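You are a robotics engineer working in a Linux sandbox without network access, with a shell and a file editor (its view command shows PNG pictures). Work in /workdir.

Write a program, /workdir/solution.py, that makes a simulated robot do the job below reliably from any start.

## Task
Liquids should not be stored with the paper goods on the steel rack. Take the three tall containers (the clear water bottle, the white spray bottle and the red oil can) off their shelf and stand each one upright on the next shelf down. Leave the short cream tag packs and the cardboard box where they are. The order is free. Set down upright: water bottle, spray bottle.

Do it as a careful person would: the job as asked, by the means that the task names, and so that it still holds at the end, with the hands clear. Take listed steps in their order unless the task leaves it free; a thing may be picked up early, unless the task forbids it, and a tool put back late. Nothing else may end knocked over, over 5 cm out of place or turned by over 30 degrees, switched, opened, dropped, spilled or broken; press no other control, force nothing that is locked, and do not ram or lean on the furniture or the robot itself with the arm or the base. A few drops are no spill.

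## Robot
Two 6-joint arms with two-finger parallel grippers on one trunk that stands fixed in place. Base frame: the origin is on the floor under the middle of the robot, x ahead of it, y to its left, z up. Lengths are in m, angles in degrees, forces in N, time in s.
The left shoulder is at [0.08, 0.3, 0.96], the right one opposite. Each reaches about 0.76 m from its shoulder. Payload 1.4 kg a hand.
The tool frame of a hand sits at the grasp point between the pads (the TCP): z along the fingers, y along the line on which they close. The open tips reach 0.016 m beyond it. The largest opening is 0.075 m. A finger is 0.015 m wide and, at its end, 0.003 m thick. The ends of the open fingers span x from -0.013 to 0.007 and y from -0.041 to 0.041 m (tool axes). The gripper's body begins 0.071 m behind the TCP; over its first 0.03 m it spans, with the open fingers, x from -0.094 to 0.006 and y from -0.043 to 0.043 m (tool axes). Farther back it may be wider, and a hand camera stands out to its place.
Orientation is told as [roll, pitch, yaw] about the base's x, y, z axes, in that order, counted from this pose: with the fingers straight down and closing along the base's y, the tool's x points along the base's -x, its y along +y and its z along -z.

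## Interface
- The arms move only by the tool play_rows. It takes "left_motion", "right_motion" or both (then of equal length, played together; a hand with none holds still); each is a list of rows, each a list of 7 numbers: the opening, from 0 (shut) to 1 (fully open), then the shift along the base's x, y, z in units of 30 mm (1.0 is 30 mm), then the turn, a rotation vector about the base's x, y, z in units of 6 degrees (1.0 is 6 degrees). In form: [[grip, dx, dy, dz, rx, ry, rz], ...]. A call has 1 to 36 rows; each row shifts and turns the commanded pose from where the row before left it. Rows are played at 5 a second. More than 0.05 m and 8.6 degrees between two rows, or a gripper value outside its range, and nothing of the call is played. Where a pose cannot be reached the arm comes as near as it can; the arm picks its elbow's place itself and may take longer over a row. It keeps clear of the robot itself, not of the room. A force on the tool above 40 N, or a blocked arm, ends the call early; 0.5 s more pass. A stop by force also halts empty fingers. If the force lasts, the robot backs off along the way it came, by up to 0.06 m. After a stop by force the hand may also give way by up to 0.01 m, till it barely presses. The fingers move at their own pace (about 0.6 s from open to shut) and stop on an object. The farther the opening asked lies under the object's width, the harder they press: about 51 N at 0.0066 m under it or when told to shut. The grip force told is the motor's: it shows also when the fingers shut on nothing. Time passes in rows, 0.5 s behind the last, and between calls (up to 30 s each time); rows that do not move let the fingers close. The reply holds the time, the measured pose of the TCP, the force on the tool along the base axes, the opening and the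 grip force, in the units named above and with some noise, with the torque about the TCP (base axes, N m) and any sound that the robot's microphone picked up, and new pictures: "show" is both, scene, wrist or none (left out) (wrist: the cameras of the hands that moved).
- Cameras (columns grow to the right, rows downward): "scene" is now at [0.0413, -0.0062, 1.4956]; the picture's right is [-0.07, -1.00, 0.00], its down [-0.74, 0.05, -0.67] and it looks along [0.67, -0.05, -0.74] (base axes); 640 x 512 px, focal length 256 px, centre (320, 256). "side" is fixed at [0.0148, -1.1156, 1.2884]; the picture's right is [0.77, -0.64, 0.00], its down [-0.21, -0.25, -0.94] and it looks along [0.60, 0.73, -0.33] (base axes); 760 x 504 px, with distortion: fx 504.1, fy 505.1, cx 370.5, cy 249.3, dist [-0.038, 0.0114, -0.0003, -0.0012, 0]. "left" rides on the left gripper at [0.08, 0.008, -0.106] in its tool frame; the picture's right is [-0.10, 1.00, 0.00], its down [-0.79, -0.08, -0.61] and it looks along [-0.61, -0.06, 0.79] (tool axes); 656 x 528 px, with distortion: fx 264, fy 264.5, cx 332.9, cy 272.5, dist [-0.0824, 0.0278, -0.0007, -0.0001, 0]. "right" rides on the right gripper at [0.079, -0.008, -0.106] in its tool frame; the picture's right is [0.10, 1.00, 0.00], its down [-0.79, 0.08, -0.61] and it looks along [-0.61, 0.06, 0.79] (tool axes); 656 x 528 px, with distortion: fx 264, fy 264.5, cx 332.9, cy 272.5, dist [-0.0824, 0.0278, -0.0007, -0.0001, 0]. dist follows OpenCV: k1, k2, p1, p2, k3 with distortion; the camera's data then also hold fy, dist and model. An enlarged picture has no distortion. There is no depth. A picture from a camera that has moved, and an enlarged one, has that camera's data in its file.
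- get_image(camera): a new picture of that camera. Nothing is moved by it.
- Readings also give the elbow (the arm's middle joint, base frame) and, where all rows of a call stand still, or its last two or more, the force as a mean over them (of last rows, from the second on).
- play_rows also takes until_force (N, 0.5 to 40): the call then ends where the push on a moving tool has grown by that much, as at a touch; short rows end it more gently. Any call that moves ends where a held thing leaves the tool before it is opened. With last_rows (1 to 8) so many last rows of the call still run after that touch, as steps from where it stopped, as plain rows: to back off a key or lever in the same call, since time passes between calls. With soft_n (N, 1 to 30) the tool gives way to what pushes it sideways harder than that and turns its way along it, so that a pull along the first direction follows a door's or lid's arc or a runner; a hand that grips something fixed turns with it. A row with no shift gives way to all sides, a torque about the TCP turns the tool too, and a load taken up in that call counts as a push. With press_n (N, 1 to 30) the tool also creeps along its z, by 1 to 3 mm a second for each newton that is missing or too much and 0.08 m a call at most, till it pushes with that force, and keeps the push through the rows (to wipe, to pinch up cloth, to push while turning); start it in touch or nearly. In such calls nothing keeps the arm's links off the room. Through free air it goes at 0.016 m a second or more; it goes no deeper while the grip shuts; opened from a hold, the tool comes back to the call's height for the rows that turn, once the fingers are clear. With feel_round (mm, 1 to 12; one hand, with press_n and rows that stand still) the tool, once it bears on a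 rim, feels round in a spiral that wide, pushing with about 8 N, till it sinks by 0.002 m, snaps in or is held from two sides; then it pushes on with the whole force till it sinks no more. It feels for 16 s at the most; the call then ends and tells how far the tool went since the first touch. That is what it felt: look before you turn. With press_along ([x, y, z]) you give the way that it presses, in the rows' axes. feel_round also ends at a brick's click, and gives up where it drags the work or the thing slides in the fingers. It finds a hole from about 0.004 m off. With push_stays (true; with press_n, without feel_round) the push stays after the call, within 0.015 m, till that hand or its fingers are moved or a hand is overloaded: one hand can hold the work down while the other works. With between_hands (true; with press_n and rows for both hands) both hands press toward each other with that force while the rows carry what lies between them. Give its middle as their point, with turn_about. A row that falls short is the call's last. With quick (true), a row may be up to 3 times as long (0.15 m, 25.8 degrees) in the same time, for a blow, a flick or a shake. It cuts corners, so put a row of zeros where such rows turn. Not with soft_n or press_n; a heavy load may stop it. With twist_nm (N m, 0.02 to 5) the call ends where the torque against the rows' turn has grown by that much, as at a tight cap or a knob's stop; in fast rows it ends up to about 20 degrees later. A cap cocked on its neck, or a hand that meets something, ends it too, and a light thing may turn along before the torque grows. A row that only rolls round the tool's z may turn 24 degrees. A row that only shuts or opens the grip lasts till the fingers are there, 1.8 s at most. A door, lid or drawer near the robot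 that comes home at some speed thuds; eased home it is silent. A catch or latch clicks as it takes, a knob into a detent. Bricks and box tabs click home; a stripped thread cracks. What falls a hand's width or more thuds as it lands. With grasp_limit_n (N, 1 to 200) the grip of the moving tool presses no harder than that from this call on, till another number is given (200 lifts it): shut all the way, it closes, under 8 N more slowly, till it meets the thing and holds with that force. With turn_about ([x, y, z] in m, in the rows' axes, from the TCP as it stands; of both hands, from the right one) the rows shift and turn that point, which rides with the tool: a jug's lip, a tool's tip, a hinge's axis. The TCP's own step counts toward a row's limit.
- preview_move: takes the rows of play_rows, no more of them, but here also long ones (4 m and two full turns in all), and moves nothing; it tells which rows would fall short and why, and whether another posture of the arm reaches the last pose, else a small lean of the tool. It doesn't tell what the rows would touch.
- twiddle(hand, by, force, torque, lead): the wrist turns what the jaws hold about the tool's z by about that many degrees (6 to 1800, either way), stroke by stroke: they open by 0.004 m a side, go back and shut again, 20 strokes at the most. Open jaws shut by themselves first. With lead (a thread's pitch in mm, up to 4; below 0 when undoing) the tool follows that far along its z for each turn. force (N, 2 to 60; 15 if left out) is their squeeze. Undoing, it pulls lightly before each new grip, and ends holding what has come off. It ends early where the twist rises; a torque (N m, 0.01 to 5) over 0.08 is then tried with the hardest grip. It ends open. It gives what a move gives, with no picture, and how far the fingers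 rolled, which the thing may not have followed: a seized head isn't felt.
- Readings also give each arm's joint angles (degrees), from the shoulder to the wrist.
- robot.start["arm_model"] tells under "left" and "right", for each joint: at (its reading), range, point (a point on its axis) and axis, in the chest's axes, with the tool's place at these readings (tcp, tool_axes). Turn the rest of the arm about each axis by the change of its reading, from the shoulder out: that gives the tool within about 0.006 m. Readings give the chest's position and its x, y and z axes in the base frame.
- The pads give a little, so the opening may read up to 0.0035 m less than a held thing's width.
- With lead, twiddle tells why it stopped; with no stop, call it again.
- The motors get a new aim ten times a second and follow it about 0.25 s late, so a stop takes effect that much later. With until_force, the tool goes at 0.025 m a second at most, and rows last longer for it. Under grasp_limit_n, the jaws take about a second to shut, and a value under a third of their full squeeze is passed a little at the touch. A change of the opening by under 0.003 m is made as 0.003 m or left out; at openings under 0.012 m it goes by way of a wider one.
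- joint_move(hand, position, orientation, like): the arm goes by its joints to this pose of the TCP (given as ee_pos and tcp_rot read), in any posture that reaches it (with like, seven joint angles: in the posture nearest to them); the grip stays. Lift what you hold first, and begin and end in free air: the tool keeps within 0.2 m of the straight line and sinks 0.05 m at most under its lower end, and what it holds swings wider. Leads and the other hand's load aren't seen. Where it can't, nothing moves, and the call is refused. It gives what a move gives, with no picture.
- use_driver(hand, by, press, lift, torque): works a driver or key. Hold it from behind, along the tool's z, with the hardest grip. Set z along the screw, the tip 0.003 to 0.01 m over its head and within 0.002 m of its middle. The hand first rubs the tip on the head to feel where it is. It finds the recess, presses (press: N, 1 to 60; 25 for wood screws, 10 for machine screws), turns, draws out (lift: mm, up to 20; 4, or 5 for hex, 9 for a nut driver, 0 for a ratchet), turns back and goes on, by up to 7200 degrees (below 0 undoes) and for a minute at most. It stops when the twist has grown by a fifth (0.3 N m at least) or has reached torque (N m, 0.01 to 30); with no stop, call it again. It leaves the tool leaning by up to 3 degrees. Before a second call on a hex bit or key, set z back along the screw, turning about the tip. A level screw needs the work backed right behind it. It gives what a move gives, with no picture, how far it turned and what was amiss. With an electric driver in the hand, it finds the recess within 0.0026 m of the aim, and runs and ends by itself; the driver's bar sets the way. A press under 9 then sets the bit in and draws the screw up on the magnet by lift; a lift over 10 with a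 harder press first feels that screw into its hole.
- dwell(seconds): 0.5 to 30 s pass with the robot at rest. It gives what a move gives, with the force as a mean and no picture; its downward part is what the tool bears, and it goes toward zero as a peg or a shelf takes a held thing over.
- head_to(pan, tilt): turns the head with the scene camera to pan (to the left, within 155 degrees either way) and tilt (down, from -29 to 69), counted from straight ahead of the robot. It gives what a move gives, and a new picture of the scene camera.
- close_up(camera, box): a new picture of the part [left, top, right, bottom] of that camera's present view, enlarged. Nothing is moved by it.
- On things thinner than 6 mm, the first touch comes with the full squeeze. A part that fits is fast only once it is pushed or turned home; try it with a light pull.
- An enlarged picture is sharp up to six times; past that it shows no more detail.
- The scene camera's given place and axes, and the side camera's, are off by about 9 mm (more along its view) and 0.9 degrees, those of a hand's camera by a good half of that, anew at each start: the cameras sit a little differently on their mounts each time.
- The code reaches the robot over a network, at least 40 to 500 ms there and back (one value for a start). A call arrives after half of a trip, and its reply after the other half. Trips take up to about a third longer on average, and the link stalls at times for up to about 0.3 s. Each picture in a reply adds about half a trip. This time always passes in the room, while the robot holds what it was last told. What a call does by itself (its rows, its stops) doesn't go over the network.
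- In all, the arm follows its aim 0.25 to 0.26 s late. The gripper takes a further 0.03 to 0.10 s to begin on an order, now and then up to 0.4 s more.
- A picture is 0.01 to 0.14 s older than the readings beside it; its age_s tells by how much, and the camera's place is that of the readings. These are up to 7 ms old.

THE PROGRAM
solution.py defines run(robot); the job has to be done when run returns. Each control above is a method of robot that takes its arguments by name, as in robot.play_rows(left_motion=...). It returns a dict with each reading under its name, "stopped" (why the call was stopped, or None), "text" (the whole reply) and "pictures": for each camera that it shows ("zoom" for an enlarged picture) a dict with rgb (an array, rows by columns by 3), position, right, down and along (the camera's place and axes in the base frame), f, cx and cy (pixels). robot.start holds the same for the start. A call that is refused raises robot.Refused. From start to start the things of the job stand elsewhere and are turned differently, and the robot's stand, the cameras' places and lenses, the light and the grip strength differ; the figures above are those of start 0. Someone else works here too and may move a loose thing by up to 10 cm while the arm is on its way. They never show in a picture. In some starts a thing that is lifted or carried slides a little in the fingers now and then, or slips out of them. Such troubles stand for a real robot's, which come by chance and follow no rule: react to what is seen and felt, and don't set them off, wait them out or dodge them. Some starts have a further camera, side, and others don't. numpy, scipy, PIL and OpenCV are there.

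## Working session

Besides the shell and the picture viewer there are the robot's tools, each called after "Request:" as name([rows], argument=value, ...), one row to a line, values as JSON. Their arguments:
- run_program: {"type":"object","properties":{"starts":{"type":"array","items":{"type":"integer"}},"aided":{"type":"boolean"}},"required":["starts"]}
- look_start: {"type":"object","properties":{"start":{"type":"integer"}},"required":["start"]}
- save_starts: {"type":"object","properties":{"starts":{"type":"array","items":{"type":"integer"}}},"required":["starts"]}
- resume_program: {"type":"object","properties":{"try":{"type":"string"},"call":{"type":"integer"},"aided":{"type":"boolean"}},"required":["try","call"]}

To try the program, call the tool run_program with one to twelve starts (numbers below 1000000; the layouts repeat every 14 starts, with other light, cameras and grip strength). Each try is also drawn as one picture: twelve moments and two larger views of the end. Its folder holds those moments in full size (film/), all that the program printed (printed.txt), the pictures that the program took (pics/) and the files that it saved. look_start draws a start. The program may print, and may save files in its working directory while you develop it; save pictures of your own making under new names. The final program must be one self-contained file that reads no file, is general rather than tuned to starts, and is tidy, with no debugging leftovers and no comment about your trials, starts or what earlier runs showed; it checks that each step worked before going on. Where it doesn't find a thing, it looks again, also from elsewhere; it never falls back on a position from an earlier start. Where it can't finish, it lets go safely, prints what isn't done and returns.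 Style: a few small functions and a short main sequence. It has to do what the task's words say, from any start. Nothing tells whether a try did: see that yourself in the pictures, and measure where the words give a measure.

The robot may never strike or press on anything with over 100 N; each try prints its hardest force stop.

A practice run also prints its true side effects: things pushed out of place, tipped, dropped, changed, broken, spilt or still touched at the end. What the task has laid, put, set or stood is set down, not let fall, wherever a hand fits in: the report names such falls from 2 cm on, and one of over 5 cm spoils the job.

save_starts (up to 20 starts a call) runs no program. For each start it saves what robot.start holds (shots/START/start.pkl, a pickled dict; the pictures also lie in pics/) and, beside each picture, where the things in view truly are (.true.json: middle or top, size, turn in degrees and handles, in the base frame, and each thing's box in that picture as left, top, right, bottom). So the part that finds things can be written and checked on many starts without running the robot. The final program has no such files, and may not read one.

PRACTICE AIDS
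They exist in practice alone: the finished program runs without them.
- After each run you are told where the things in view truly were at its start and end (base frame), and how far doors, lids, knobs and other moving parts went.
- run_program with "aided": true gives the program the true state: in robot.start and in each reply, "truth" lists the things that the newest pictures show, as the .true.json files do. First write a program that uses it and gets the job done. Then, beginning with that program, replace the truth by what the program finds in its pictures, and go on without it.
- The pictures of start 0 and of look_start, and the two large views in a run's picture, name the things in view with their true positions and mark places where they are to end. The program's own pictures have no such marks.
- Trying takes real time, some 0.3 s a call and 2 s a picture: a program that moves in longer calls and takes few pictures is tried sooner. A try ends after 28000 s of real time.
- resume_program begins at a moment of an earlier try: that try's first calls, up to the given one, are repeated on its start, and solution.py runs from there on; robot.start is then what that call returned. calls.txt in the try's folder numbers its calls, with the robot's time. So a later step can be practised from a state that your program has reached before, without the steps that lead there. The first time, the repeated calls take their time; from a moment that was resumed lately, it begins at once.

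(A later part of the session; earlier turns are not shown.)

```bash
cd /workdir && ls && ls src runs && cat src/a_geom.py
```

```text
ik.py
kin0.py
lib.py
mont.py
o1.txt
o2.txt
ov.py
pics
rect.py
rect2.py
runs
shots
solution.py
src
start0
t1.py
t2.py
t3.py
t4.py
t5.py
t6.py
v
runs:
002_start1
003_start4
004_start1
004_start12
004_start4
005_start4
005_start5
006_start5
007_start5
008_start5
009_start5
010_start5
011_start5
012_start5
013_start5
014_start5

src:
a_geom.py
aided.py
b_plan.py
base0.py
d_hand.py
e1.py
e2.py
e3.py
e4.py
e4h.py
e5.py
e6.py
truth.py
"""Move the water bottle, the spray bottle and the oil can one shelf down, upright.

The head camera finds the rack and the containers by fitting their shapes to colour edges. A planner picks
the hand, the grasp and a clear way; the hand camera guides the fingers and watches what they hold.

Lengths are in metres and angles in degrees; the shapes are written in millimetres. A hand pose is
(x, y, z, yaw, pitch, roll): with all angles zero the fingers point ahead and the camera hangs below them.
"""
from dataclasses import dataclass, replace
from itertools import product

import cv2
import numpy as np
from scipy import ndimage
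from scipy.optimize import least_squares
from scipy.spatial import ConvexHull
from scipy.spatial.transform import Rotation

UPPER, LOWER, ROOF = 0.948, 0.524, 1.372        # tops of the rack's shelves
BEAM, RACK_WIDTH, RACK_DEPTH = 0.045, 1.13, 0.44
FULL_OPEN = 0.075
SIDE = {"left": 1, "right": -1}
UP = np.array([0.0, 0.0, 1.0])
LEVEL = np.array([[0.0, 0, 1], [0, 1, 0], [-1, 0, 0]])


# ---------------------------------------------------------------- geometry

def turn(axes, angles):
    return Rotation.from_euler(axes, angles, degrees=True).as_matrix()


def heading(yaw):
    return np.array([np.cos(np.radians(yaw)), np.sin(np.radians(yaw)), 0.0])


def tool_axes(pose):
    return turn("ZYX", pose[..., 3:]) @ LEVEL


def tool_pose(position, axes):
    return np.r_[position, Rotation.from_matrix(axes @ LEVEL.T).as_euler("ZYX", degrees=True)]


def shifted(pose, shift):
    return pose + np.r_[shift, 0, 0, 0]


def backed(pose, distance):
    """The pose drawn back along the fingers."""
    return shifted(pose, -distance * tool_axes(pose)[:, 2])


def span(step):
    """The size of a step between hand poses; a degree counts as 4 mm."""
    return np.maximum(np.linalg.norm(step[..., :3], axis=-1), 0.004 * np.linalg.norm(step[..., 3:], axis=-1))


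def resample(corners, gap):
    legs = [np.linspace(a, b, int(span(b - a) / gap) + 2)[1:] for a, b in zip(corners, corners[1:])]
    return np.vstack([corners[0], *legs])


# ---------------------------------------------------------------- shapes: lists of (colour, corners of a convex piece)

def lathe(colour, *rings, squareness=2.0):
    """Slabs between rings (z, radius) or (z, half length, half width)."""
    angle = np.linspace(0, 2 * np.pi, 32, endpoint=False)
    unit = np.c_[np.cos(angle), np.sin(angle)]
    unit /= np.linalg.norm(unit, squareness, axis=1, keepdims=True)
    loops = [np.c_[unit * (ring[1], ring[-1]), np.full(32, ring[0])] / 1000 for ring in rings]
    return [(colour, np.vstack(pair)) for pair in zip(loops, loops[1:])]


def strip(colour, *knots):
    """A bent bar in the x-z plane through knots (x, z, half thickness, half width)."""
    knots = np.array(knots, float)
    along = np.gradient(knots[:, :2], axis=0)
    across = along[:, ::-1] * (-1, 1) / np.linalg.norm(along, axis=1, keepdims=True)
    section = ((1, 0.45), (0.45, 1), (-0.45, 1), (-1, 0.45), (-1, -0.45), (-0.45, -1), (0.45, -1), (1, -0.45))
    loops = [np.array([(x + a * t * n[0], b * w, z + a * t * n[1]) for a, b in section]) / 1000
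             for (x, z, t, w), n in zip(knots, across)]
    return [(colour, np.vstack(pair)) for pair in zip(loops, loops[1:])]


def slab(colour, half_width, *outline):
    """A convex outline in the x-z plane with a thickness."""
    return [(colour, np.array([(x, y, z) for x, z in outline for y in (-half_width, half_width)]) / 1000)]


def skin(pieces, gap):
    """Points about `gap` apart on the faces of the pieces."""
    points = []
    for _, corners in pieces:
        for face in corners[ConvexHull(corners).simplices]:
            n = int(2 * np.ptp(face, axis=0).max() / gap) + 1
            i, j = np.triu_indices(n + 1)
            points.append(np.c_[i, j - i, n - j] @ face / n)
    points = np.vstack(points)
    points = points[np.argsort(-np.linalg.norm(points - points.mean(0), axis=1))]
    return points[np.unique(np.round(points / gap), axis=0, return_index=True)[1]]


def gripper(opening):
    """Fingers and palm in the tool's axes."""
    blade = [(x, y, 16) for x in (7, -6) for y in (0, 3)] + [(x, y, -62) for x in (7, -74) for y in (2.5, 25)]
    root = [(x, y, z) for x, z in ((-52, -37), (-94, -54), (-94, -71), (7, -71), (7, -62)) for y in (2.5, 20)]
    fingers = [("black", (np.array(part) / 1000 + (0, opening / 2, 0)) * (1, side, 1))
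               for side in (1, -1) for part in (blade, root)]
    return fingers + slab("black", 45, (7, -62), (-94, -62), (-94, -94), (7, -94))


class Field:
    """The distance to the nearest of some points and boxes, kept on a grid."""

    def __init__(self, low, high, cell, points, boxes=()):
        self.low, self.cell = np.array(low), cell
        self.size = ((high - self.low) / cell).astype(int) + 1
        free = np.ones(self.size, bool)
        for corners in boxes:
            free[tuple(slice(a, b + 1) for a, b in self.cells(np.array(corners)).T)] = False
        free[tuple(self.cells(points).T)] = False
        self.distance = (cell * ndimage.distance_transform_edt(free)).astype(np.float32)

    def cells(self, points):
        return np.clip(((points - self.low) / self.cell + 0.5).astype(int), 0, self.size - 1)

    def __call__(self, points):
        cells = self.cells(points)
        return self.distance[cells[..., 0], cells[..., 1], cells[..., 2]]


@dataclass(frozen=True)
class Grip:
    """A way to hold a container at which the tall fingers and the palm miss its other parts."""
    point: tuple        # (x, z) of the grasp point on the container
    widths: tuple       # least and greatest opening that means it is held there
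    facing: float       # heading of the fingers against the container's x axis ...
    leeway: float       # ... and how far it may differ
    pitches: tuple
    cost: float = 0.0
    opening: float = FULL_OPEN


class Kind:
    """A container: its weight (N) and the height of its balance point, its shape, and how it can be held.

    `lane` is the y near which it is best put, to leave room for the others.
    """

    def __init__(self, name, weight, balance, lane, pieces, grips):
        self.name, self.weight, self.balance, self.lane = name, weight, balance * UP, lane
        self.pieces, self.grips = pieces, grips
        self.points, dense = skin(pieces, 0.025), skin(pieces, 0.004)
        self.field = Field(dense.min(0) - 0.11, dense.max(0) + 0.11, 0.005, dense)


WATER = Kind("water bottle", 4.5, 0.085, 0.22,
             lathe("clear", (0, 26), (6, 32), (57, 32)) + lathe("green", (57, 32), (61, 32))
             + lathe("white", (61, 32), (107, 32)) + lathe("green", (107, 32), (109, 32))
             + lathe("clear", (109, 32), (136, 32), (190, 13), (197, 13)) + lathe("yellow", (197, 16), (216, 16)),
             [Grip((0, 0.104), (0.055, 0.069), 0, 180, (18, 14)), Grip((0, 0.118), (0.055, 0.069), 0, 180, (18, 12, 7), 0.5)])
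SPRAY = Kind("spray bottle", 7.0, 0.085, 0.02,
             lathe("white", (0, 47, 24), (7, 52, 29), (100, 52, 29), (115, 48, 27), squareness=2.8)
             + lathe("white", (115, 48, 27), (150, 30, 19), (178, 14.5), (186, 13.5), (208, 13.5), squareness=2.2)
             + lathe("yellow", (208, 16.5), (229, 16.5)) + lathe("yellow", (229, 11), (241, 11))
             + slab("white", 12, (-46, 250), (-46, 270), (22, 270), (31, 260), (36, 241), (-14, 241))
             + slab("white", 12, (16, 241), (36, 241), (39, 232), (34, 226))
             + slab("yellow", 8, (-59, 251), (-59, 267), (-46, 267), (-46, 251))
             + strip("yellow", (-37, 247, 4.5, 6.5), (-44, 220, 4, 6.5), (-42, 200, 3, 6.5)),
             [Grip((0, 0.186), (0.021, 0.04), 180, 93, (-6, -10), opening=0.054),
              Grip((-0.004, 0.186), (0.021, 0.04), 0, 3, (-6, -10), 0.3, opening=0.054)])
OIL = Kind("oil can", 3.0, 0.045, -0.18,
           lathe("red", (0, 39), (66, 39), (71, 37.5), (96, 17)) + lathe("brass", (96, 19), (109, 19), (112, 8), (128, 8))
           + strip("brass", (0, 128, 4.5, 4.5), (-10, 148, 4.3, 4.3), (-25, 165, 4, 4), (-50, 178, 3.5, 3.5),
                   (-80, 183, 3, 3), (-118, 182, 2.2, 2.2))
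           + strip("steel", (9, 125, 1, 6), (30, 129, 1, 7), (45, 126, 1, 7), (61, 117, 1, 7))
           + strip("red", (20, 104, 1.3, 8), (52, 100, 1.3, 8), (62, 93, 1.3, 8), (64, 85, 1.3, 8), (64, 35, 1.3, 8),
                   (60, 25, 1.3, 8), (39, 13, 1.3, 8)),
           [Grip((0.003, 0.105), (0.031, 0.046), 180, 12, (28, 24, 20)),
            Grip((-0.064, 0.176), (0.002, 0.012), 0, 9, (8, 3), 0.3, opening=0.04)])
KINDS = (WATER, SPRAY, OIL)


@dataclass(frozen=True, eq=False)
class Thing:
    """A container at a place: `foot` is the middle of its base, `axes` its turn."""
    kind: Kind
    foot: np.ndarray
    axes: np.ndarray

    def at(self, points):
        return points @ self.axes.T + self.foot

    def moved(self, shift, axes):
        return Thing(self.kind, axes @ self.foot + shift, axes @ self.axes)

    def seen_from(self, position, axes):
        return self.moved(-position @ axes, axes.T)

    @property
    def lean(self):
        return np.degrees(np.arccos(np.clip(self.axes[2, 2], -1, 1)))

    @property
    def yaw(self):
        return np.degrees(np.arctan2(self.axes[1, 0], self.axes[0, 0]))


    @property
    def centre(self):
        return self.at(self.kind.balance)
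```

```bash
cd /workdir && cat src/b_plan.py
```

```text
# ---------------------------------------------------------------- the arm and the room it has

class Arm:
    """The arm's posture for each of some hand poses."""

    def __init__(self, side, poses):
        self.side, self.position, self.axes = side, poses[:, :3], tool_axes(poses)
        root = np.array([0.06, 0.3 * SIDE[side], 0.96])
        self.wrist = self.position - self.axes @ (0.044, 0, 0.1663)
        swing = np.arctan2(self.wrist[:, 1] - root[1], self.wrist[:, 0] - root[0])
        out = np.c_[np.cos(swing), np.sin(swing), 0 * swing]
        ahead, sink = np.sum(self.axes[:, :, 2] * out, 1), -self.axes[:, 2, 2]
        dip = np.arctan2(sink, ahead)
        self.link = out * np.cos(dip)[:, None] - UP * np.sin(dip)[:, None]
        self.top = out * np.sin(dip)[:, None] + UP * np.cos(dip)[:, None]
        self.shoulder, self.hinge = root + 0.02 * out, self.wrist - 0.074 * self.link
        self.across, self.straightness = np.c_[-out[:, 1], out[:, 0], 0 * swing], np.hypot(ahead, sink)
        far, high = np.sum((self.hinge - self.shoulder) * out, 1), (self.hinge - self.shoulder)[:, 2]
        reach = np.hypot(far, high)
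        lift = np.arctan2(far, high) - np.arccos(np.clip((0.264**2 + reach**2 - 0.2522**2) / (0.528 * reach), -1, 1))
        self.elbow = self.shoulder + 0.264 * (out * np.sin(lift)[:, None] + UP * np.cos(lift)[:, None])
        forearm = np.arctan2(far - 0.264 * np.sin(lift), high - 0.264 * np.cos(lift)) % (2 * np.pi) + 0.240
        self.hinge_angle = np.degrees(dip - forearm) + 90
        self.margins = [103 - np.abs(np.degrees(lift) - 15), 175 - np.degrees(forearm - lift), (0.513 - reach) * 500,
                        88 - np.degrees(np.arccos(np.clip(self.straightness, 0, 1))),
                        118 - np.degrees(np.arccos(np.clip(-np.sum(self.axes[:, :, 0] * self.top, 1), -1, 1)))]

    def balls(self):
        """Centres and radii of balls that enclose the forearm, the wrist and the hand camera."""
        balls = [(self.elbow + share * (self.hinge - self.elbow) + 0.02 * (1 - share) * UP, 0.055 - 0.015 * share)
                 for share in np.linspace(0, 1, 6)]
        balls += [(self.wrist - 0.037 * self.link, 0.036), (self.wrist, 0.032)]
        balls += [(self.wrist + rise * self.top + ahead * self.link, 0.03) for rise in (0.04, 0.062) for ahead in (0.012, -0.02)]
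        balls += [(self.position + self.axes @ centre, radius) for *centre, radius in (
            (-0.044, 0, -0.11, 0.032), (-0.044, 0, -0.14, 0.03), (0.0, 0, -0.12, 0.009), (0.025, 0, -0.12, 0.009),
            (0.05, 0, -0.12, 0.009), (0.086, 0.008 * SIDE[self.side], -0.115, 0.019))]
        return np.stack([centre for centre, _ in balls], 1), np.array([radius for _, radius in balls])

    def leads(self, load):
        """Point, axis and angle by which each soft joint has to be led to bear the load, from the hand inward."""
        joints = ((self.wrist, self.axes[:, :, 2], 10), (self.wrist, self.top, 10), (self.hinge, self.across, 10),
                  (self.elbow, self.across, 80), (self.shoulder, self.across, 80))     # stiffness in N m a radian
        for point, axis, stiffness in joints:
            lever = self.position + self.axes @ load.centre - point
            yield point, axis, load.kind.weight * (lever[:, 1] * axis[:, 0] - lever[:, 0] * axis[:, 1]) / stiffness

    def spare(self, load=None):
        """The degrees left to the nearest joint limit."""
        lead = np.degrees(list(self.leads(load))[2][2]) if load else 0
        return np.min([*self.margins, 88 - np.abs(self.hinge_angle + lead)], axis=0)

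    def droop(self, load):
        """The angle by which the loaded fingers point below their aim."""
        return np.degrees(np.abs(sum(angle for _, _, angle in list(self.leads(load))[2:]))) * self.straightness

    def aims(self, load=None, share=1.0):
        """The positions and turns to command, so that the hand rests at the poses with that share of the load."""
        position, turns = self.position, Rotation.from_matrix(self.axes)
        for point, axis, angle in self.leads(load) if load else ():
            bend = Rotation.from_rotvec(axis * (share * angle)[:, None])
            position, turns = point + bend.apply(position - point), bend * turns
        return position, turns


HAND_POINTS = skin(gripper(FULL_OPEN), 0.025)


def rest_pose(side):
    return np.array([0.30, 0.32 * SIDE[side], 1.03, 0, 45, 0])


def surroundings(front, middle, clutter):
    """The distance field of the rack, the robot's stand and the things that stay."""
    right, left = middle - RACK_WIDTH / 2, middle + RACK_WIDTH / 2
    boxes = [((front, right, top - BEAM), (front + RACK_DEPTH, left, top)) for top in (LOWER, UPPER, ROOF)]
    boxes += [((front - 0.005, y, 0), (front + 0.04, y + 0.045, 2)) for y in (right - 0.035, left - 0.01)]
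    boxes += [((-0.1, -0.45, 0.79), (0.18, 0.45, 0.865)), ((-0.1, -0.1, 0), (0.1, 0.1, 0.8))]
    return Field((0.0, -0.62, 0.44), (0.92, 0.62, 1.43), 0.007, clutter, boxes)


@dataclass(frozen=True)
class Room:
    """What one arm has to keep clear of, the other arm at rest included."""
    side: str
    front: float
    fixed: Field
    things: tuple

    def gap(self, points):
        other_arm = np.abs(points - (0.13, -0.32 * SIDE[self.side], 1.13)) - (0.2, 0.07, 0.22)
        return np.min([self.fixed(points), other_arm.max(-1)]
                      + [thing.kind.field((points - thing.foot) @ thing.axes) for thing in self.things], axis=0)

    def clearance(self, poses, load=None):
        """For each pose, the least gap of arm, hand and load (a thing in the tool's axes); joint limits count too."""
        arm = Arm(self.side, poses)
        centres, radii = arm.balls()
        riders = np.vstack([HAND_POINTS, load.at(load.kind.points)]) if load else HAND_POINTS
        points = np.concatenate([centres, riders @ arm.axes.transpose(0, 2, 1) + poses[:, None, :3]], 1)
        gaps = self.gap(points) - np.r_[radii, np.zeros(len(riders))]
        return np.minimum(gaps.min(1), 0.008 + 0.004 * arm.spare(load))

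    def without(self, kind):
        return replace(self, things=tuple(thing for thing in self.things if thing.kind is not kind))


def crowding(clearance, wanted=0.04):
    return np.maximum(0, 1 - clearance / wanted) ** 2


def route(room, start, goal, guesses, load=None, tries=400):
    """A short, roomy way from start to goal, improved from the best of some guessed lists of corners.

    With a load, the second corner is a halt, where the hand must droop too little to count as blocked.
    Returns the way's cost, its least clearance and its corners.
    """
    def cost(corners):
        poses = resample(np.array([start, *corners, goal]), 0.02)
        clearance = room.clearance(poses, load)[1:]
        price = span(np.diff(poses, axis=0)) @ (1 + 30 * crowding(clearance)) + 3 * crowding(clearance.min(), 0.025)
        if load:
            droop = Arm(room.side, np.array(corners[1:2])).droop(load)[0]
            price += np.sum(((poses[:, 4] - start[4]) / 40) ** 2) / 3 + max(0, droop - MOST_DROOP)
        return price

    costs = [cost(corners) for corners in guesses]
    least, best = min(costs), np.array(guesses[int(np.argmin(costs))], float)
    chance = np.random.default_rng(0)
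    for _ in range(tries):
        step = chance.normal(size=6) * (0.025, 0.04, 0.025, 10, 4, 0) * (chance.random(6) < 0.5) * chance.choice((0.4, 1.5))
        first = chance.integers(len(best))
        trial = best.copy()
        trial[first:first + chance.integers(1, 3)] += step
        if (price := cost(trial)) < least:
            least, best = price, trial
    corners = np.array([start, *best, goal])
    return least, room.clearance(resample(corners, 0.008), load).min(), corners


# ---------------------------------------------------------------- plans

STAND_OFF, LIFT, HOVER, LEAST_GAP, MOST_DROOP = 0.11, 0.028, 0.04, 0.008, 7.5


@dataclass(frozen=True)
class Plan:
    cost: float
    side: str
    thing: Thing
    grip: Grip
    grasp: np.ndarray
    carry: np.ndarray = None

    @property
    def load(self):
        return self.thing.seen_from(self.grasp[:3], tool_axes(self.grasp))


def cheapest(options, count):
    return sorted(options, key=lambda option: option.cost)[:count]


def grasps(room, thing):
    """The grasps that this arm can come in to and lift from."""
    others = room.without(thing.kind)
    for grip in thing.kind.grips:
        for offset, pitch in product(np.linspace(-grip.leeway, grip.leeway, 2 * int(grip.leeway / 6) + 3), grip.pitches):
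            yaw = (thing.yaw + grip.facing + offset + 180) % 360 - 180
            if abs(yaw) > 85:
                continue
            grasp = np.r_[thing.at(np.array([grip.point[0], 0, grip.point[1]])), yaw, pitch, 0]
            clearance = others.clearance(resample([backed(grasp, STAND_OFF), grasp, shifted(grasp, UP * LIFT)], 0.02))
            if clearance.min() > LEAST_GAP:
                askew = 0 if grip.leeway == 180 else (offset / grip.leeway) ** 2
                cost = 6 * crowding(clearance.min()) + 0.3 * askew + 0.02 * abs(pitch - grip.pitches[0]) + grip.cost
                yield Plan(cost + 0.2 * (yaw / 60) ** 2, room.side, thing, grip, grasp)


def spots(room, plan):
    """Hand poses above free places on the lower shelf, with their costs, the best first."""
    load, reach = plan.load, np.linalg.norm((plan.thing.foot - plan.grasp[:3])[:2])
    height = plan.grasp[2] - plan.thing.foot[2] + LOWER
    poses = np.array([np.r_[(room.front + x, y, height) - reach * heading(yaw), yaw, plan.grasp[4:]] for x, y, yaw in
                      product((0.10, 0.13, 0.16, 0.19), np.arange(-0.36, 0.37, 0.03), range(-60, 61, 15))])
    feet, above = poses[:, :3] + tool_axes(poses) @ load.foot, shifted(poses, UP * HOVER)
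    away = poses - np.c_[STAND_OFF * tool_axes(poses)[:, :, 2], np.zeros((len(poses), 3))]
    clearance = np.min([room.clearance(poses), room.clearance(away), room.clearance(above, load)], axis=0)
    costs = 6 * crowding(clearance) + (feet[:, 0] - room.front - 0.13) ** 2 * 100 + (feet[:, 1] - load.kind.lane) ** 2 * 30
    for thing in room.things:
        if thing.foot[2] < UPPER - BEAM:
            costs += 6 * crowding(np.linalg.norm(feet - thing.foot, axis=1), 0.2)
    return [(costs[i], above[i]) for i in np.argsort(costs) if clearance[i] > LEAST_GAP]


def with_carry(room, plan, tries=500):
    """The plan with a way to the lower shelf, or None."""
    start, sign = shifted(plan.grasp, UP * LIFT), SIDE[room.side]

    def way(spot_cost, goal, tries):
        guesses = [[shifted(start, 0.01 * UP - 0.06 * heading(start[3])),
                    (room.front - 0.1, sign * high_y, start[2] + 0.02, -sign * 80, *start[4:]),
                    (room.front - 0.1, sign * low_y, goal[2] + 0.04, -sign * yaw, goal[4] + tilt, goal[5]),
                    shifted(goal, 0.01 * UP - 0.06 * heading(goal[3]))]
                   for high_y, low_y, yaw, tilt in product((0.1, -0.04), (0.1, -0.04, -0.2), (45, 70), (0, 10))]
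        cost, gap, corners = route(room, start, goal, guesses, plan.load, tries)
        return gap, replace(plan, cost=plan.cost + spot_cost + cost, carry=corners)

    free = spots(room, plan)
    if not free:
        return None
    spot = min(free[:30:3], key=lambda spot: way(*spot, 0)[1].cost)
    gap, plan = way(*spot, tries)
    return plan if gap > LEAST_GAP else None


def best_plan(rooms, wanted):
    """The easiest move among the wanted things, or None."""
    options = [plan for thing in wanted for room in rooms.values() for plan in cheapest(grasps(room, thing), 1)]
    plans = []
    for option in cheapest(options, 6):
        if plan := with_carry(rooms[option.side].without(option.thing.kind), option):
            plans.append(plan)
        if len(plans) == 2:
            break
    return cheapest(plans, 1)[0] if plans else None


def free_way(room, start, goal):
    """Corners of a way for the empty hand, or None."""
    sign = SIDE[room.side]
    guesses = [np.linspace(start, goal, 5)[1:4]]
    guesses += [[(x, y * sign, start[2], yaw * sign, max(start[4], 20), 0), (x, y * sign, (start[2] + goal[2]) / 2, yaw * sign, 45, 0),
                 (x, y * sign, goal[2], yaw * sign, max(goal[4], 20), 0)] for x, y, yaw in product((0.36, 0.42), (0.2, 0.05), (-20, -50))]
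    _, gap, corners = route(room, start, goal, guesses, tries=300)
    return corners if gap > 0.5 * min(LEAST_GAP, room.clearance(corners[[0, -1]]).min()) else None
```

```bash
cd /workdir && cat src/d_hand.py src/truth.py src/e6.py t2.py
```

```text
# ---------------------------------------------------------------- the hands

class Interrupted(Exception):
    """A move ended early: something was hit, or what was held has left the fingers."""


class Hand:
    def __init__(self, robot, side):
        self.robot, self.side, self.opening = robot, side, FULL_OPEN
        self.read(robot.start)

    def read(self, reply):
        self.axes = turn("xyz", reply[f"{self.side}_tcp_rot"]) @ np.diag([-1.0, 1, -1])
        self.pose = tool_pose(reply[f"{self.side}_ee_pos"], self.axes)
        if self.pose[4] > 80:       # pointing down, yaw and roll are one turn
            self.pose[[3, 5]] = (self.pose[3] - self.pose[5] + 180) % 360 - 180, 0
        self.width, self.force = reply[f"{self.side}_width"], np.array(reply[f"{self.side}_wrist_force"])
        return reply

    def play(self, steps, **options):
        rows = [[self.opening / FULL_OPEN, *map(float, step)] for step in steps]
        return self.read(self.robot.play_rows(**{f"{self.side}_motion": rows}, **options))

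    def move(self, *corners, pace=0.03, **options):
        """From where the hand is read to be, through the corners, easing in and out; `pace` is metres a row."""
        path = resample(np.array([self.pose, *corners]), 0.003)
        marks = np.r_[0, np.cumsum(span(np.diff(path, axis=0)))]
        ends = np.linspace(0, marks[-1], int(marks[-1] / (26 * pace)) + 2)
        for begin, end in zip(ends, ends[1:]):
            time = np.linspace(0, 1, int(1.25 * (end - begin) / pace) + 3)
            speed = np.minimum(1, 5 * np.minimum(time, 1 - time))
            progress = np.r_[0, np.cumsum(speed[1:] + speed[:-1])]
            poses = np.array([np.interp(begin + (end - begin) * progress / progress[-1], marks, column) for column in path.T]).T
            turns = Rotation.from_matrix(tool_axes(poses))
            reply = self.play(np.c_[np.diff(poses[:, :3], axis=0) / 0.03,
                                    (turns[1:] * turns[:-1].inv()).as_rotvec(degrees=True) / 6], **options)
            if reply["stopped"]:
                return reply["stopped"]
        return None

    def set_opening(self, opening, **options):
        self.opening = opening
        return self.play(np.zeros((4, 6)), **options)


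def from_truth(truth):
    things=[];clutter=[]
    T={t['name']:t for t in truth}
    mid=T['fourth rack shelf']['top'][1]
    for k,off in ((WATER,0),(SPRAY,.004),(OIL,.025)):
        t=T[k.name]
        things.append(Thing(k,np.r_[t['centre'][:2],UPPER]+off*heading(t['yaw']),turn('z',t['yaw'])))
    bx=[(t['centre'],t['size'],t['yaw']) for t in truth if 'tag' in t['name']]
    bx+=[((.677,mid-.382,1.008),(.33,.25,.12),-90),((.59,mid-.3,.563),(.284,.036,.078),-90),((.77,mid-.3,.55),(.35,.22,.06),-90)]
    for c,s,y in bx:
        g=np.stack(np.meshgrid(*[np.linspace(-a/2,a/2,int(a/.005)+2) for a in s]),-1).reshape(-1,3)
        clutter.append(g@turn('z',y).T+c)
    return .495,mid,things,np.vstack(clutter)
import pickle
np.set_printoptions(linewidth=250,precision=3,suppress=True)
LOG=[]
class H(Hand):
    def __init__(s,robot,side):
        super().__init__(robot,side); s.ap=s.pose[:3].copy(); s.aR=Rotation.from_matrix(s.axes); s.tag=''; s.W=0; s.c=np.zeros(3); s.name=''
    def rows(s,poses,W,**o):
        p,R=Arm(s.side,poses).aims(W,s.c)
        P=np.vstack([s.ap,p]); RR=Rotation.concatenate([s.aR,R])
        r=s.play(np.c_[np.diff(P,axis=0)/.03,(RR[1:]*RR[:-1].inv()).as_rotvec(degrees=True)/6],**o)
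        s.ap,s.aR=p[-1],R[-1]
        aim=tool_pose(s.ap,s.aR.as_matrix())
        t=[t for t in r.get('truth',[]) if t['name']==s.name]
        LOG.append(dict(tag=s.tag,side=s.side,aim=aim,goal=poses[-1],pose=s.pose.copy(),q=r[s.side+'_joint angles'],stopped=r['stopped'],w=s.width,c=s.c,name=s.name,truth=t))
        print(s.tag,s.pose,'err',np.round((s.pose-poses[-1])*[1e3,1e3,1e3,1,1,1],1),'w%.4f'%s.width,t and (np.round((t[0]['centre']-s.pose[:3])*1e3),t[0]['tilt']),r['stopped'])
        if o.get('show'): LOG[-1]['pic']=r['pictures'][s.side]
        pickle.dump((LOG,s.robot.start['arm_model']),open('log.pkl','wb'))
        if r['stopped']:
            p,R=Arm(s.side,s.pose[None]).aims(s.W,s.c); s.ap,s.aR=p[0],R[0]
        return r['stopped']
    def path(s,corners,pace):
        path = resample(np.array([s.pose, *corners]), 0.003)
        marks = np.r_[0, np.cumsum(span(np.diff(path, axis=0)))]
        time = np.linspace(0, 1, min(30,int(1.25 * marks[-1] / pace) + 3))
        speed = np.minimum(1, 5 * np.minimum(time, 1 - time))
        progress = np.r_[0, np.cumsum(speed[1:] + speed[:-1])]
        return np.array([np.interp(marks[-1] * progress / progress[-1], marks, column) for column in path.T]).T[1:]
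    def move(s,*corners,pace=.03,**o):
        return s.rows(s.path(corners,pace),s.W,**o)
def run(robot):
    hands={s:H(robot,s) for s in SIDE}
    for h in hands.values(): h.move(rest_pose(h.side))
    r=robot.head_to(pan=0,tilt=46); names={t['name'] for t in r['truth']}
    front,mid,things,cl=from_truth(r['truth']+[t for t in robot.start['truth'] if t['name'] not in names])
    F=surroundings(front,mid,cl)
    for kind,W,cz in ((SPRAY,7,.085),(WATER,4.5,.085),(OIL,3,.045)):
        th=[t for t in things if t.kind is kind]
        p=cheapest([o for sd in SIDE for o in grasps(Room(sd,F,tuple(things)),th[0])],1)[0]; things.remove(th[0])
        h=hands[p.side]; room=Room(p.side,F,tuple(things+th)); g=p.grasp; sg=SIDE[p.side]; h.name=kind.name; h.tag='free'
        print(kind.name,p.side,g)
        h.move(*free_way(room,h.pose,backed(g,STAND_OFF))[1:],pace=.035)
        h.set_opening(p.grip.opening); h.move(backed(g,.05),pace=.015,show='wrist'); h.move(g,pace=.012,show='wrist'); h.set_opening(0); h.tag='shut'; h.move(h.pose,show='wrist')
        h.c=p.thing.seen_from(g[:3],tool_axes(g)).at(np.array([0,0,cz])); h.W=W
        up=shifted(g,UP*.035)
        st=np.array([.40,.1*sg,1.15,-70*sg,g[4],0])
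        way=h.path([up,shifted(up,(.45-g[0],0,0)),st],.02)
        h.tag='out'
        h.rows(np.vstack([[h.pose]*6,way]),np.r_[np.linspace(0,W,7)[1:],[W]*len(way)],show='wrist')
        h.tag='load'
        def go(x,y,z,yaw,dp=0): return h.move(np.array([x,y*sg,z,yaw*sg,g[4]+dp,0]),pace=.02,show='wrist')
        for a in ((.4,.1,1.15,-70),(.4,.1,1.1,-70),(.4,.1,1.05,-70),(.4,.1,1.05,-70,8),(.4,.1,1.05,-70,0),(.4,.0,1.05,-80),(.4,-.1,1.05,-85),(.4,-.1,.95,-85),(.4,-.1,.85,-85,8),(.4,-.05,.8,-80,8),(.4,-.05,.9,-80),(.4,.05,1.1,-70),(.4,.05,1.1,-62),(.4,.05,1.1,-54),(.4,.05,1.1,-46),(.4,.05,1.1,-38),(.4,.05,1.1,-30)):
            if go(*a): break
        go(.4,.1,1.1,-70)
        way=h.path([shifted(up,(.45-g[0],0,0)),up,shifted(g,UP*.01)],.02); h.tag='back'
        h.rows(np.vstack([way,[g]*6]),np.r_[[W]*len(way),np.linspace(W,0,7)[1:]],show='wrist'); h.W=0; h.tag='free'
        h.set_opening(.075); h.move(backed(g,STAND_OFF),pace=.015,show='wrist'); things+=th
        h.move(*free_way(room,h.pose,rest_pose(p.side))[1:],pace=.035)
        pickle.dump((LOG,robot.start['arm_model']),open('log.pkl','wb'))
from lib import *
import json,time,sys
np.set_printoptions(linewidth=250,precision=3,suppress=True)
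for st in map(int,sys.argv[1:]):
    front,mid,things,cl=from_truth(json.load(open(f'shots/{st}/pics/000_scene.true.json'))['things'])
    t0=time.time(); F=surroundings(front,mid,cl); print('start',st)
    for _ in range(3):
        t0=time.time()
        rooms={s:Room(s,front,F,tuple(things)) for s in SIDE}
        p=best_plan(rooms,[t for t in things if t.foot[2]>.9])
        if p is None: print('   NONE',[(t.kind.name,t.foot,round(t.yaw)) for t in things if t.foot[2]>.9]); break
        room=rooms[p.side]; o=room.without(p.thing.kind)
        held=p.load
        P=resample(p.carry,.008); cc=o.clearance(P,held)
        end=shifted(p.carry[-1],-UP*HOVER)
        w=free_way(room,rest_pose(p.side),backed(p.grasp,STAND_OFF))
        things=list(o.things)+[held.moved(end[:3],tool_axes(end))]
        room2=Room(p.side,front,F,tuple(things))
        w2=free_way(room2,backed(end,STAND_OFF),rest_pose(p.side))
        g=lambda r,w:-1 if w is None else r.clearance(resample(w,.008)).min()*1000
        print('  %-12s %-5s cost %.1f z%.3f'%(p.thing.kind.name,p.side,p.cost,p.grip.point[1]),p.grasp[[0,1,3,4]],'gap %.0f carry %.0f'%(1000*o.clearance(p.grasp[None])[0],1000*cc.min()),'spare %.0f'%Arm(p.side,P).spare(held).min(),'tilt %.0f'%np.ptp(p.carry[:,4]),'droop',Arm(p.side,p.carry[2:4]).droop(held).round(1),"legs %.2f %.2f"%(span(np.diff(p.carry[:3],axis=0)).sum(),span(np.diff(p.carry[2:],axis=0)).sum()),'->',end[[0,1,3]],'ways %.0f %.0f'%(g(room,w),g(room2,w2)),'%.1fs'%(time.time()-t0))
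```

View /workdir/start0/pics/000_scene.png

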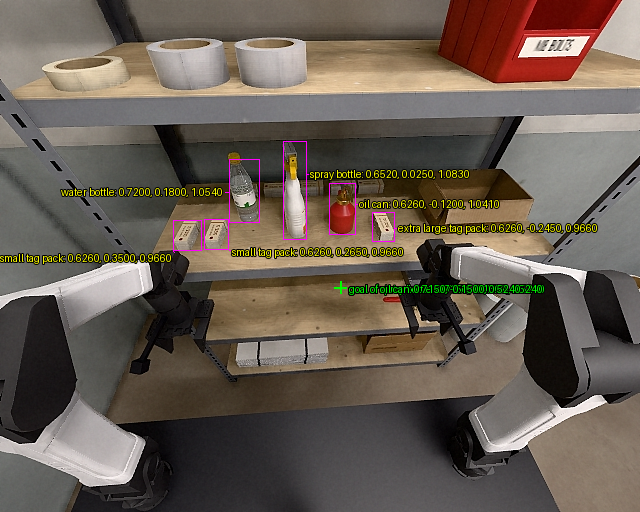

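View /workdir/start0/pics/000_side.png

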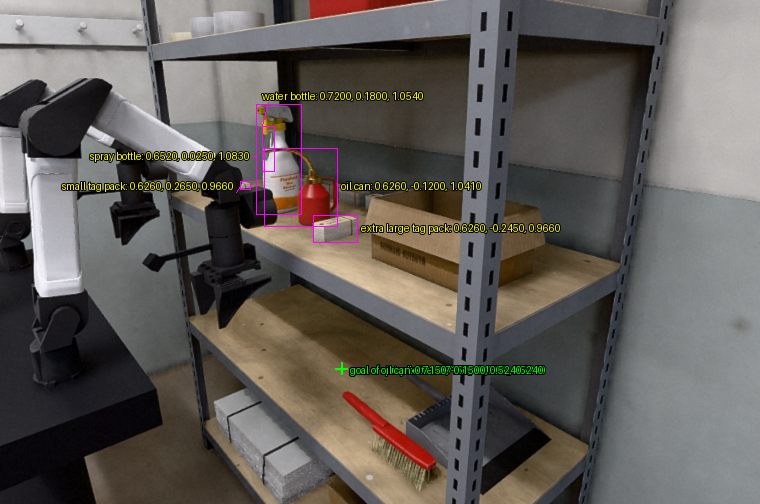

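```bash
cd /workdir && cat mont.py ov.py && cat runs/014_start5/printed.txt | cut -c1-220 && ls runs/014_start5 runs/014_start5/pics | head -80
```

```text
import sys,cv2,numpy as np
def mont(files,out,cols=3,scale=1.0,crop=None):
    ims=[]
    for f in files:
        im=cv2.imread(f) if isinstance(f,str) else f
        if crop: im=im[crop[1]:crop[3],crop[0]:crop[2]]
        ims.append(cv2.resize(im,None,fx=scale,fy=scale,interpolation=cv2.INTER_CUBIC if scale>1 else cv2.INTER_AREA))
    h=max(i.shape[0] for i in ims);w=max(i.shape[1] for i in ims)
    rows=(len(ims)+cols-1)//cols
    M=np.zeros((rows*h,cols*w,3),np.uint8)
    for k,i in enumerate(ims): M[k//cols*h:k//cols*h+i.shape[0],k%cols*w:k%cols*w+i.shape[1]]=i
    cv2.imwrite(out,M)
if __name__=='__main__':
    mont(sys.argv[4:],sys.argv[1],int(sys.argv[2]),float(sys.argv[3]))
from rect import *
from mont import mont
def projd(P,c):
    d=P-c['position']; z=d@c['along']; x=d@c['right']/z; y=d@c['down']/z
    if 'dist' in c:
        k1,k2,p1,p2,_=c['dist']; r=x*x+y*y; g=1+k1*r+k2*r*r; x,y=x*g+2*p1*x*y+p2*(r+2*x*x),y*g+p1*(r+2*y*y)+2*p2*x*y
    return np.stack([c['cx']+c['f']*x,c['cy']+c.get('fy',c['f'])*y],-1)
def line(im,c,a,b,col,s):
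    P=np.linspace(a,b,60); P=P[(P-c['position'])@c['along']>.05]
    if len(P)>1:
      for q in (projd(P,c)*s).astype(int): cv2.circle(im,tuple(q),1,col,-1)
out=[]
for st,cam,yc in [(0,'scene',-.15),(7,'side',-.15),(12,'scene',-.1),(2,'side',-.15)]:
    c=load(f'shots/{st}/pics/000_{cam}.png'); s=1.3
    im=cv2.resize(c['rgb'][...,::-1],None,fx=s,fy=s,interpolation=cv2.INTER_CUBIC)
    for z in (.524,.948,1.372):
        for dz,col in((0,(0,0,255)),(-.05,(0,255,0))):
            line(im,c,[.5,yc-.56,z+dz],[.5,yc+.56,z+dz],col,s)
            for y in (-.56,.56): line(im,c,[.5,yc+y,z+dz],[.93,yc+y,z+dz],col,s)
    for y in (-.56,.56,-.52,.52): line(im,c,[.5,yc+y,0],[.5,yc+y,1.6],(255,255,0),s)
    for z in (.893,.843):
        line(im,c,[.19,-.42,z],[.19,.42,z],(0,255,255),s)
        for y in (-.42,.42): line(im,c,[-.1,y,z],[.19,y,z],(0,255,255),s)
    out.append(im)
mont(out,'v/a.png',2)
 [ 0.299  0.32   1.029  0.043 45.7    0.102] err [-0.8 -0.5 -0.7  0.   0.7  0.1] w0.0750 [] None
 [ 0.3   -0.32   1.03   0.128 45.499  0.305] err [-0.3  0.5  0.   0.1  0.5  0.3] w0.0750 [] None
spray bottle left [  0.598  -0.019   1.134  -7.    -10.      0.   ]
free [ 0.49  -0.004  1.114 -6.89  -9.699 -0.12 ] err [-0.9  2.  -0.5  0.1  0.3 -0.1] w0.0750 (array([112., -16., -31.]), 0) None
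free [  0.546  -0.011   1.127  -6.579 -10.197  -0.234] err [-3.1  1.7  2.   0.4 -0.2 -0.2] w0.0521 (array([ 56.,  -9., -44.]), 0) None
free [  0.595  -0.017   1.137  -6.71  -10.499   0.111] err [-3.2  2.   3.1  0.3 -0.5  0.1] w0.0521 (array([  7.,  -3., -54.]), 0) None
shut [  0.596  -0.019   1.137  -7.21  -10.299   0.109] err [-0.3 -0.2  0.3 -0.1  0.  -0. ] w0.0338 (array([  7.,  -0., -54.]), 0) None
out [  0.401   0.1     1.143 -68.906  -9.329  -1.156] err [ 0.7  0.  -7.5  1.1  0.7 -1.2] w0.0304 (array([  7.,  -1., -58.]), 4) None
load [  0.401   0.1     1.143 -69.325  -9.66   -0.888] err [ 0.7  0.  -7.   0.7  0.3 -0.9] w0.0304 (array([  7.,  -1., -59.]), 4) None
load [  0.401   0.1     1.099 -69.345  -9.578  -0.659] err [ 0.5  0.1 -0.5  0.7  0.4 -0.7] w0.0304 (array([  7.,  -1., -58.]), 4) None
load [  0.401   0.1     1.049 -69.566  -9.792  -0.397] err [ 0.9 -0.4 -1.   0.4  0.2 -0.4] w0.0304 (array([  8.,  -1., -58.]), 4) None
load [  0.401   0.102   1.039 -69.386  -1.381  -1.155] err [  0.5   1.7 -10.6   0.6   0.6  -1.2] w0.0304 (array([  4.,   7., -58.]), 9) None
load [  0.401   0.1     1.049 -69.897  -9.7    -0.034] err [ 0.9 -0.5 -0.7  0.1  0.3 -0. ] w0.0304 (array([  8.,  -2., -57.]), 3) None
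load [  0.398   0.002   1.046 -79.763  -9.59   -0.44 ] err [-2.4  1.5 -4.2  0.2  0.4 -0.4] w0.0294 (array([  9.,   2., -63.]), 2) None
load [  0.397  -0.097   1.047 -84.861  -9.689  -0.461] err [-3.   2.6 -3.3  0.1  0.3 -0.5] w0.0294 (array([  9.,   1., -65.]), 2) None
load [  0.4    -0.099   0.977 -84.566  -8.789  -0.449] err [ 0.2  0.9 26.5  0.4  1.2 -0.4] w0.0294 (array([  9.,   3., -64.]), 3) None
load [  0.397  -0.098   0.874 -84.497  -0.246  -1.277] err [-2.9  2.4 23.7  0.5  1.8 -1.3] w0.0294 (array([  7.,  13., -64.]), 11) None
load [  0.4    -0.075   0.866 -81.905   0.563  -0.945] err [  0.4 -24.8  66.3  -1.9   2.6  -0.9] w0.0294 (array([  5.,  12., -62.]), 12) None
Traceback (most recent call last):
  File "solution.py", line 539, in run
    if go(*a): break
       ~~^^^^
  File "solution.py", line 537, in go
    def go(x,y,z,yaw,dp=0): return h.move(np.array([x,y*sg,z,yaw*sg,g[4]+dp,0]),pace=.02,show='wrist')
                                   ~~~~~~^^^^^^^^^^^^^^^^^^^^^^^^^^^^^^^^^^^^^^^^^^^^^^^^^^^^^^^^^^^^^
  File "solution.py", line 516, in move
    return s.rows(s.path(corners,pace),s.W,**o)
           ~~~~~~^^^^^^^^^^^^^^^^^^^^^^^^^^^^^^
  File "solution.py", line 497, in rows
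    r=s.play(np.c_[np.diff(P,axis=0)/.03,(RR[1:]*RR[:-1].inv()).as_rotvec(degrees=True)/6],**o)
  File "solution.py", line 465, in play
    return self.read(self.robot.play_rows(**{f"{self.side}_motion": rows}, **options))
                     ~~~~~~~~~~~~~~~~~~~~^^^^^^^^^^^^^^^^^^^^^^^^^^^^^^^^^^^^^^^^^^^^
Refused: row 1 steps farther than a row can; nothing moved
runs/014_start5:
calls.txt
film
film.png
log.pkl
pics
printed.txt
solution.py

runs/014_start5/pics:
000_left.json
000_left.png
000_right.json
000_right.png
000_scene.json
000_scene.png
000_side.json
000_side.png
003_scene.json
003_scene.png
007_left.json
007_left.png
008_left.json
008_left.png
011_left.json
011_left.png
012_left.json
012_left.png
014_left.json
014_left.png
015_left.json
015_left.png
016_left.json
016_left.png
017_left.json
017_left.png
019_left.json
019_left.png
020_left.json
020_left.png
021_left.json
021_left.png
023_left.json
023_left.png
024_left.json
024_left.png
025_left.json
025_left.png
```

Request:
save_starts(starts=[14,15,16,17,18,19,20,21,22,23,24,25,26,27,28,29,30,31,32,33])

```text
shots/14: start.pkl, pics/000_scene.true.json, pics/000_right.true.json, pics/000_left.true.json, pics/000_side.true.json
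shots/15: start.pkl, pics/000_scene.true.json, pics/000_right.true.json, pics/000_left.true.json, pics/000_side.true.json
shots/16: start.pkl, pics/000_scene.true.json, pics/000_right.true.json, pics/000_left.true.json, pics/000_side.true.json
shots/17: start.pkl, pics/000_scene.true.json, pics/000_right.true.json, pics/000_left.true.json, pics/000_side.true.json
shots/18: start.pkl, pics/000_scene.true.json, pics/000_right.true.json, pics/000_left.true.json, pics/000_side.true.json
shots/19: start.pkl, pics/000_scene.true.json, pics/000_right.true.json, pics/000_left.true.json, pics/000_side.true.json
shots/20: start.pkl, pics/000_scene.true.json, pics/000_right.true.json, pics/000_left.true.json, pics/000_side.true.json
shots/21: start.pkl, pics/000_scene.true.json, pics/000_right.true.json, pics/000_left.true.json, pics/000_side.true.json
shots/22: start.pkl, pics/000_scene.true.json, pics/000_right.true.json, pics/000_left.true.json, pics/000_side.true.json
shots/23: start.pkl, pics/000_scene.true.json, pics/000_right.true.json, pics/000_left.true.json, pics/000_side.true.json
shots/24: start.pkl, pics/000_scene.true.json, pics/000_right.true.json, pics/000_left.true.json, pics/000_side.true.json
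shots/25: start.pkl, pics/000_scene.true.json, pics/000_right.true.json, pics/000_left.true.json, pics/000_side.true.json
shots/26: start.pkl, pics/000_scene.true.json, pics/000_right.true.json, pics/000_left.true.json, pics/000_side.true.json
shots/27: start.pkl, pics/000_scene.true.json, pics/000_right.true.json, pics/000_left.true.json, pics/000_side.true.json
shots/28: start.pkl, pics/000_scene.true.json, pics/000_right.true.json, pics/000_left.true.json, pics/000_side.true.json
shots/29: start.pkl, pics/000_scene.true.json, pics/000_right.true.json, pics/000_left.true.json, pics/000_side.true.json
shots/30: start.pkl, pics/000_scene.true.json, pics/000_right.true.json, pics/000_left.true.json, pics/000_side.true.json
shots/31: start.pkl, pics/000_scene.true.json, pics/000_right.true.json, pics/000_left.true.json, pics/000_side.true.json
shots/32: start.pkl, pics/000_scene.true.json, pics/000_right.true.json, pics/000_left.true.json, pics/000_side.true.json
shots/33: start.pkl, pics/000_scene.true.json, pics/000_right.true.json, pics/000_left.true.json, pics/000_side.true.json
```

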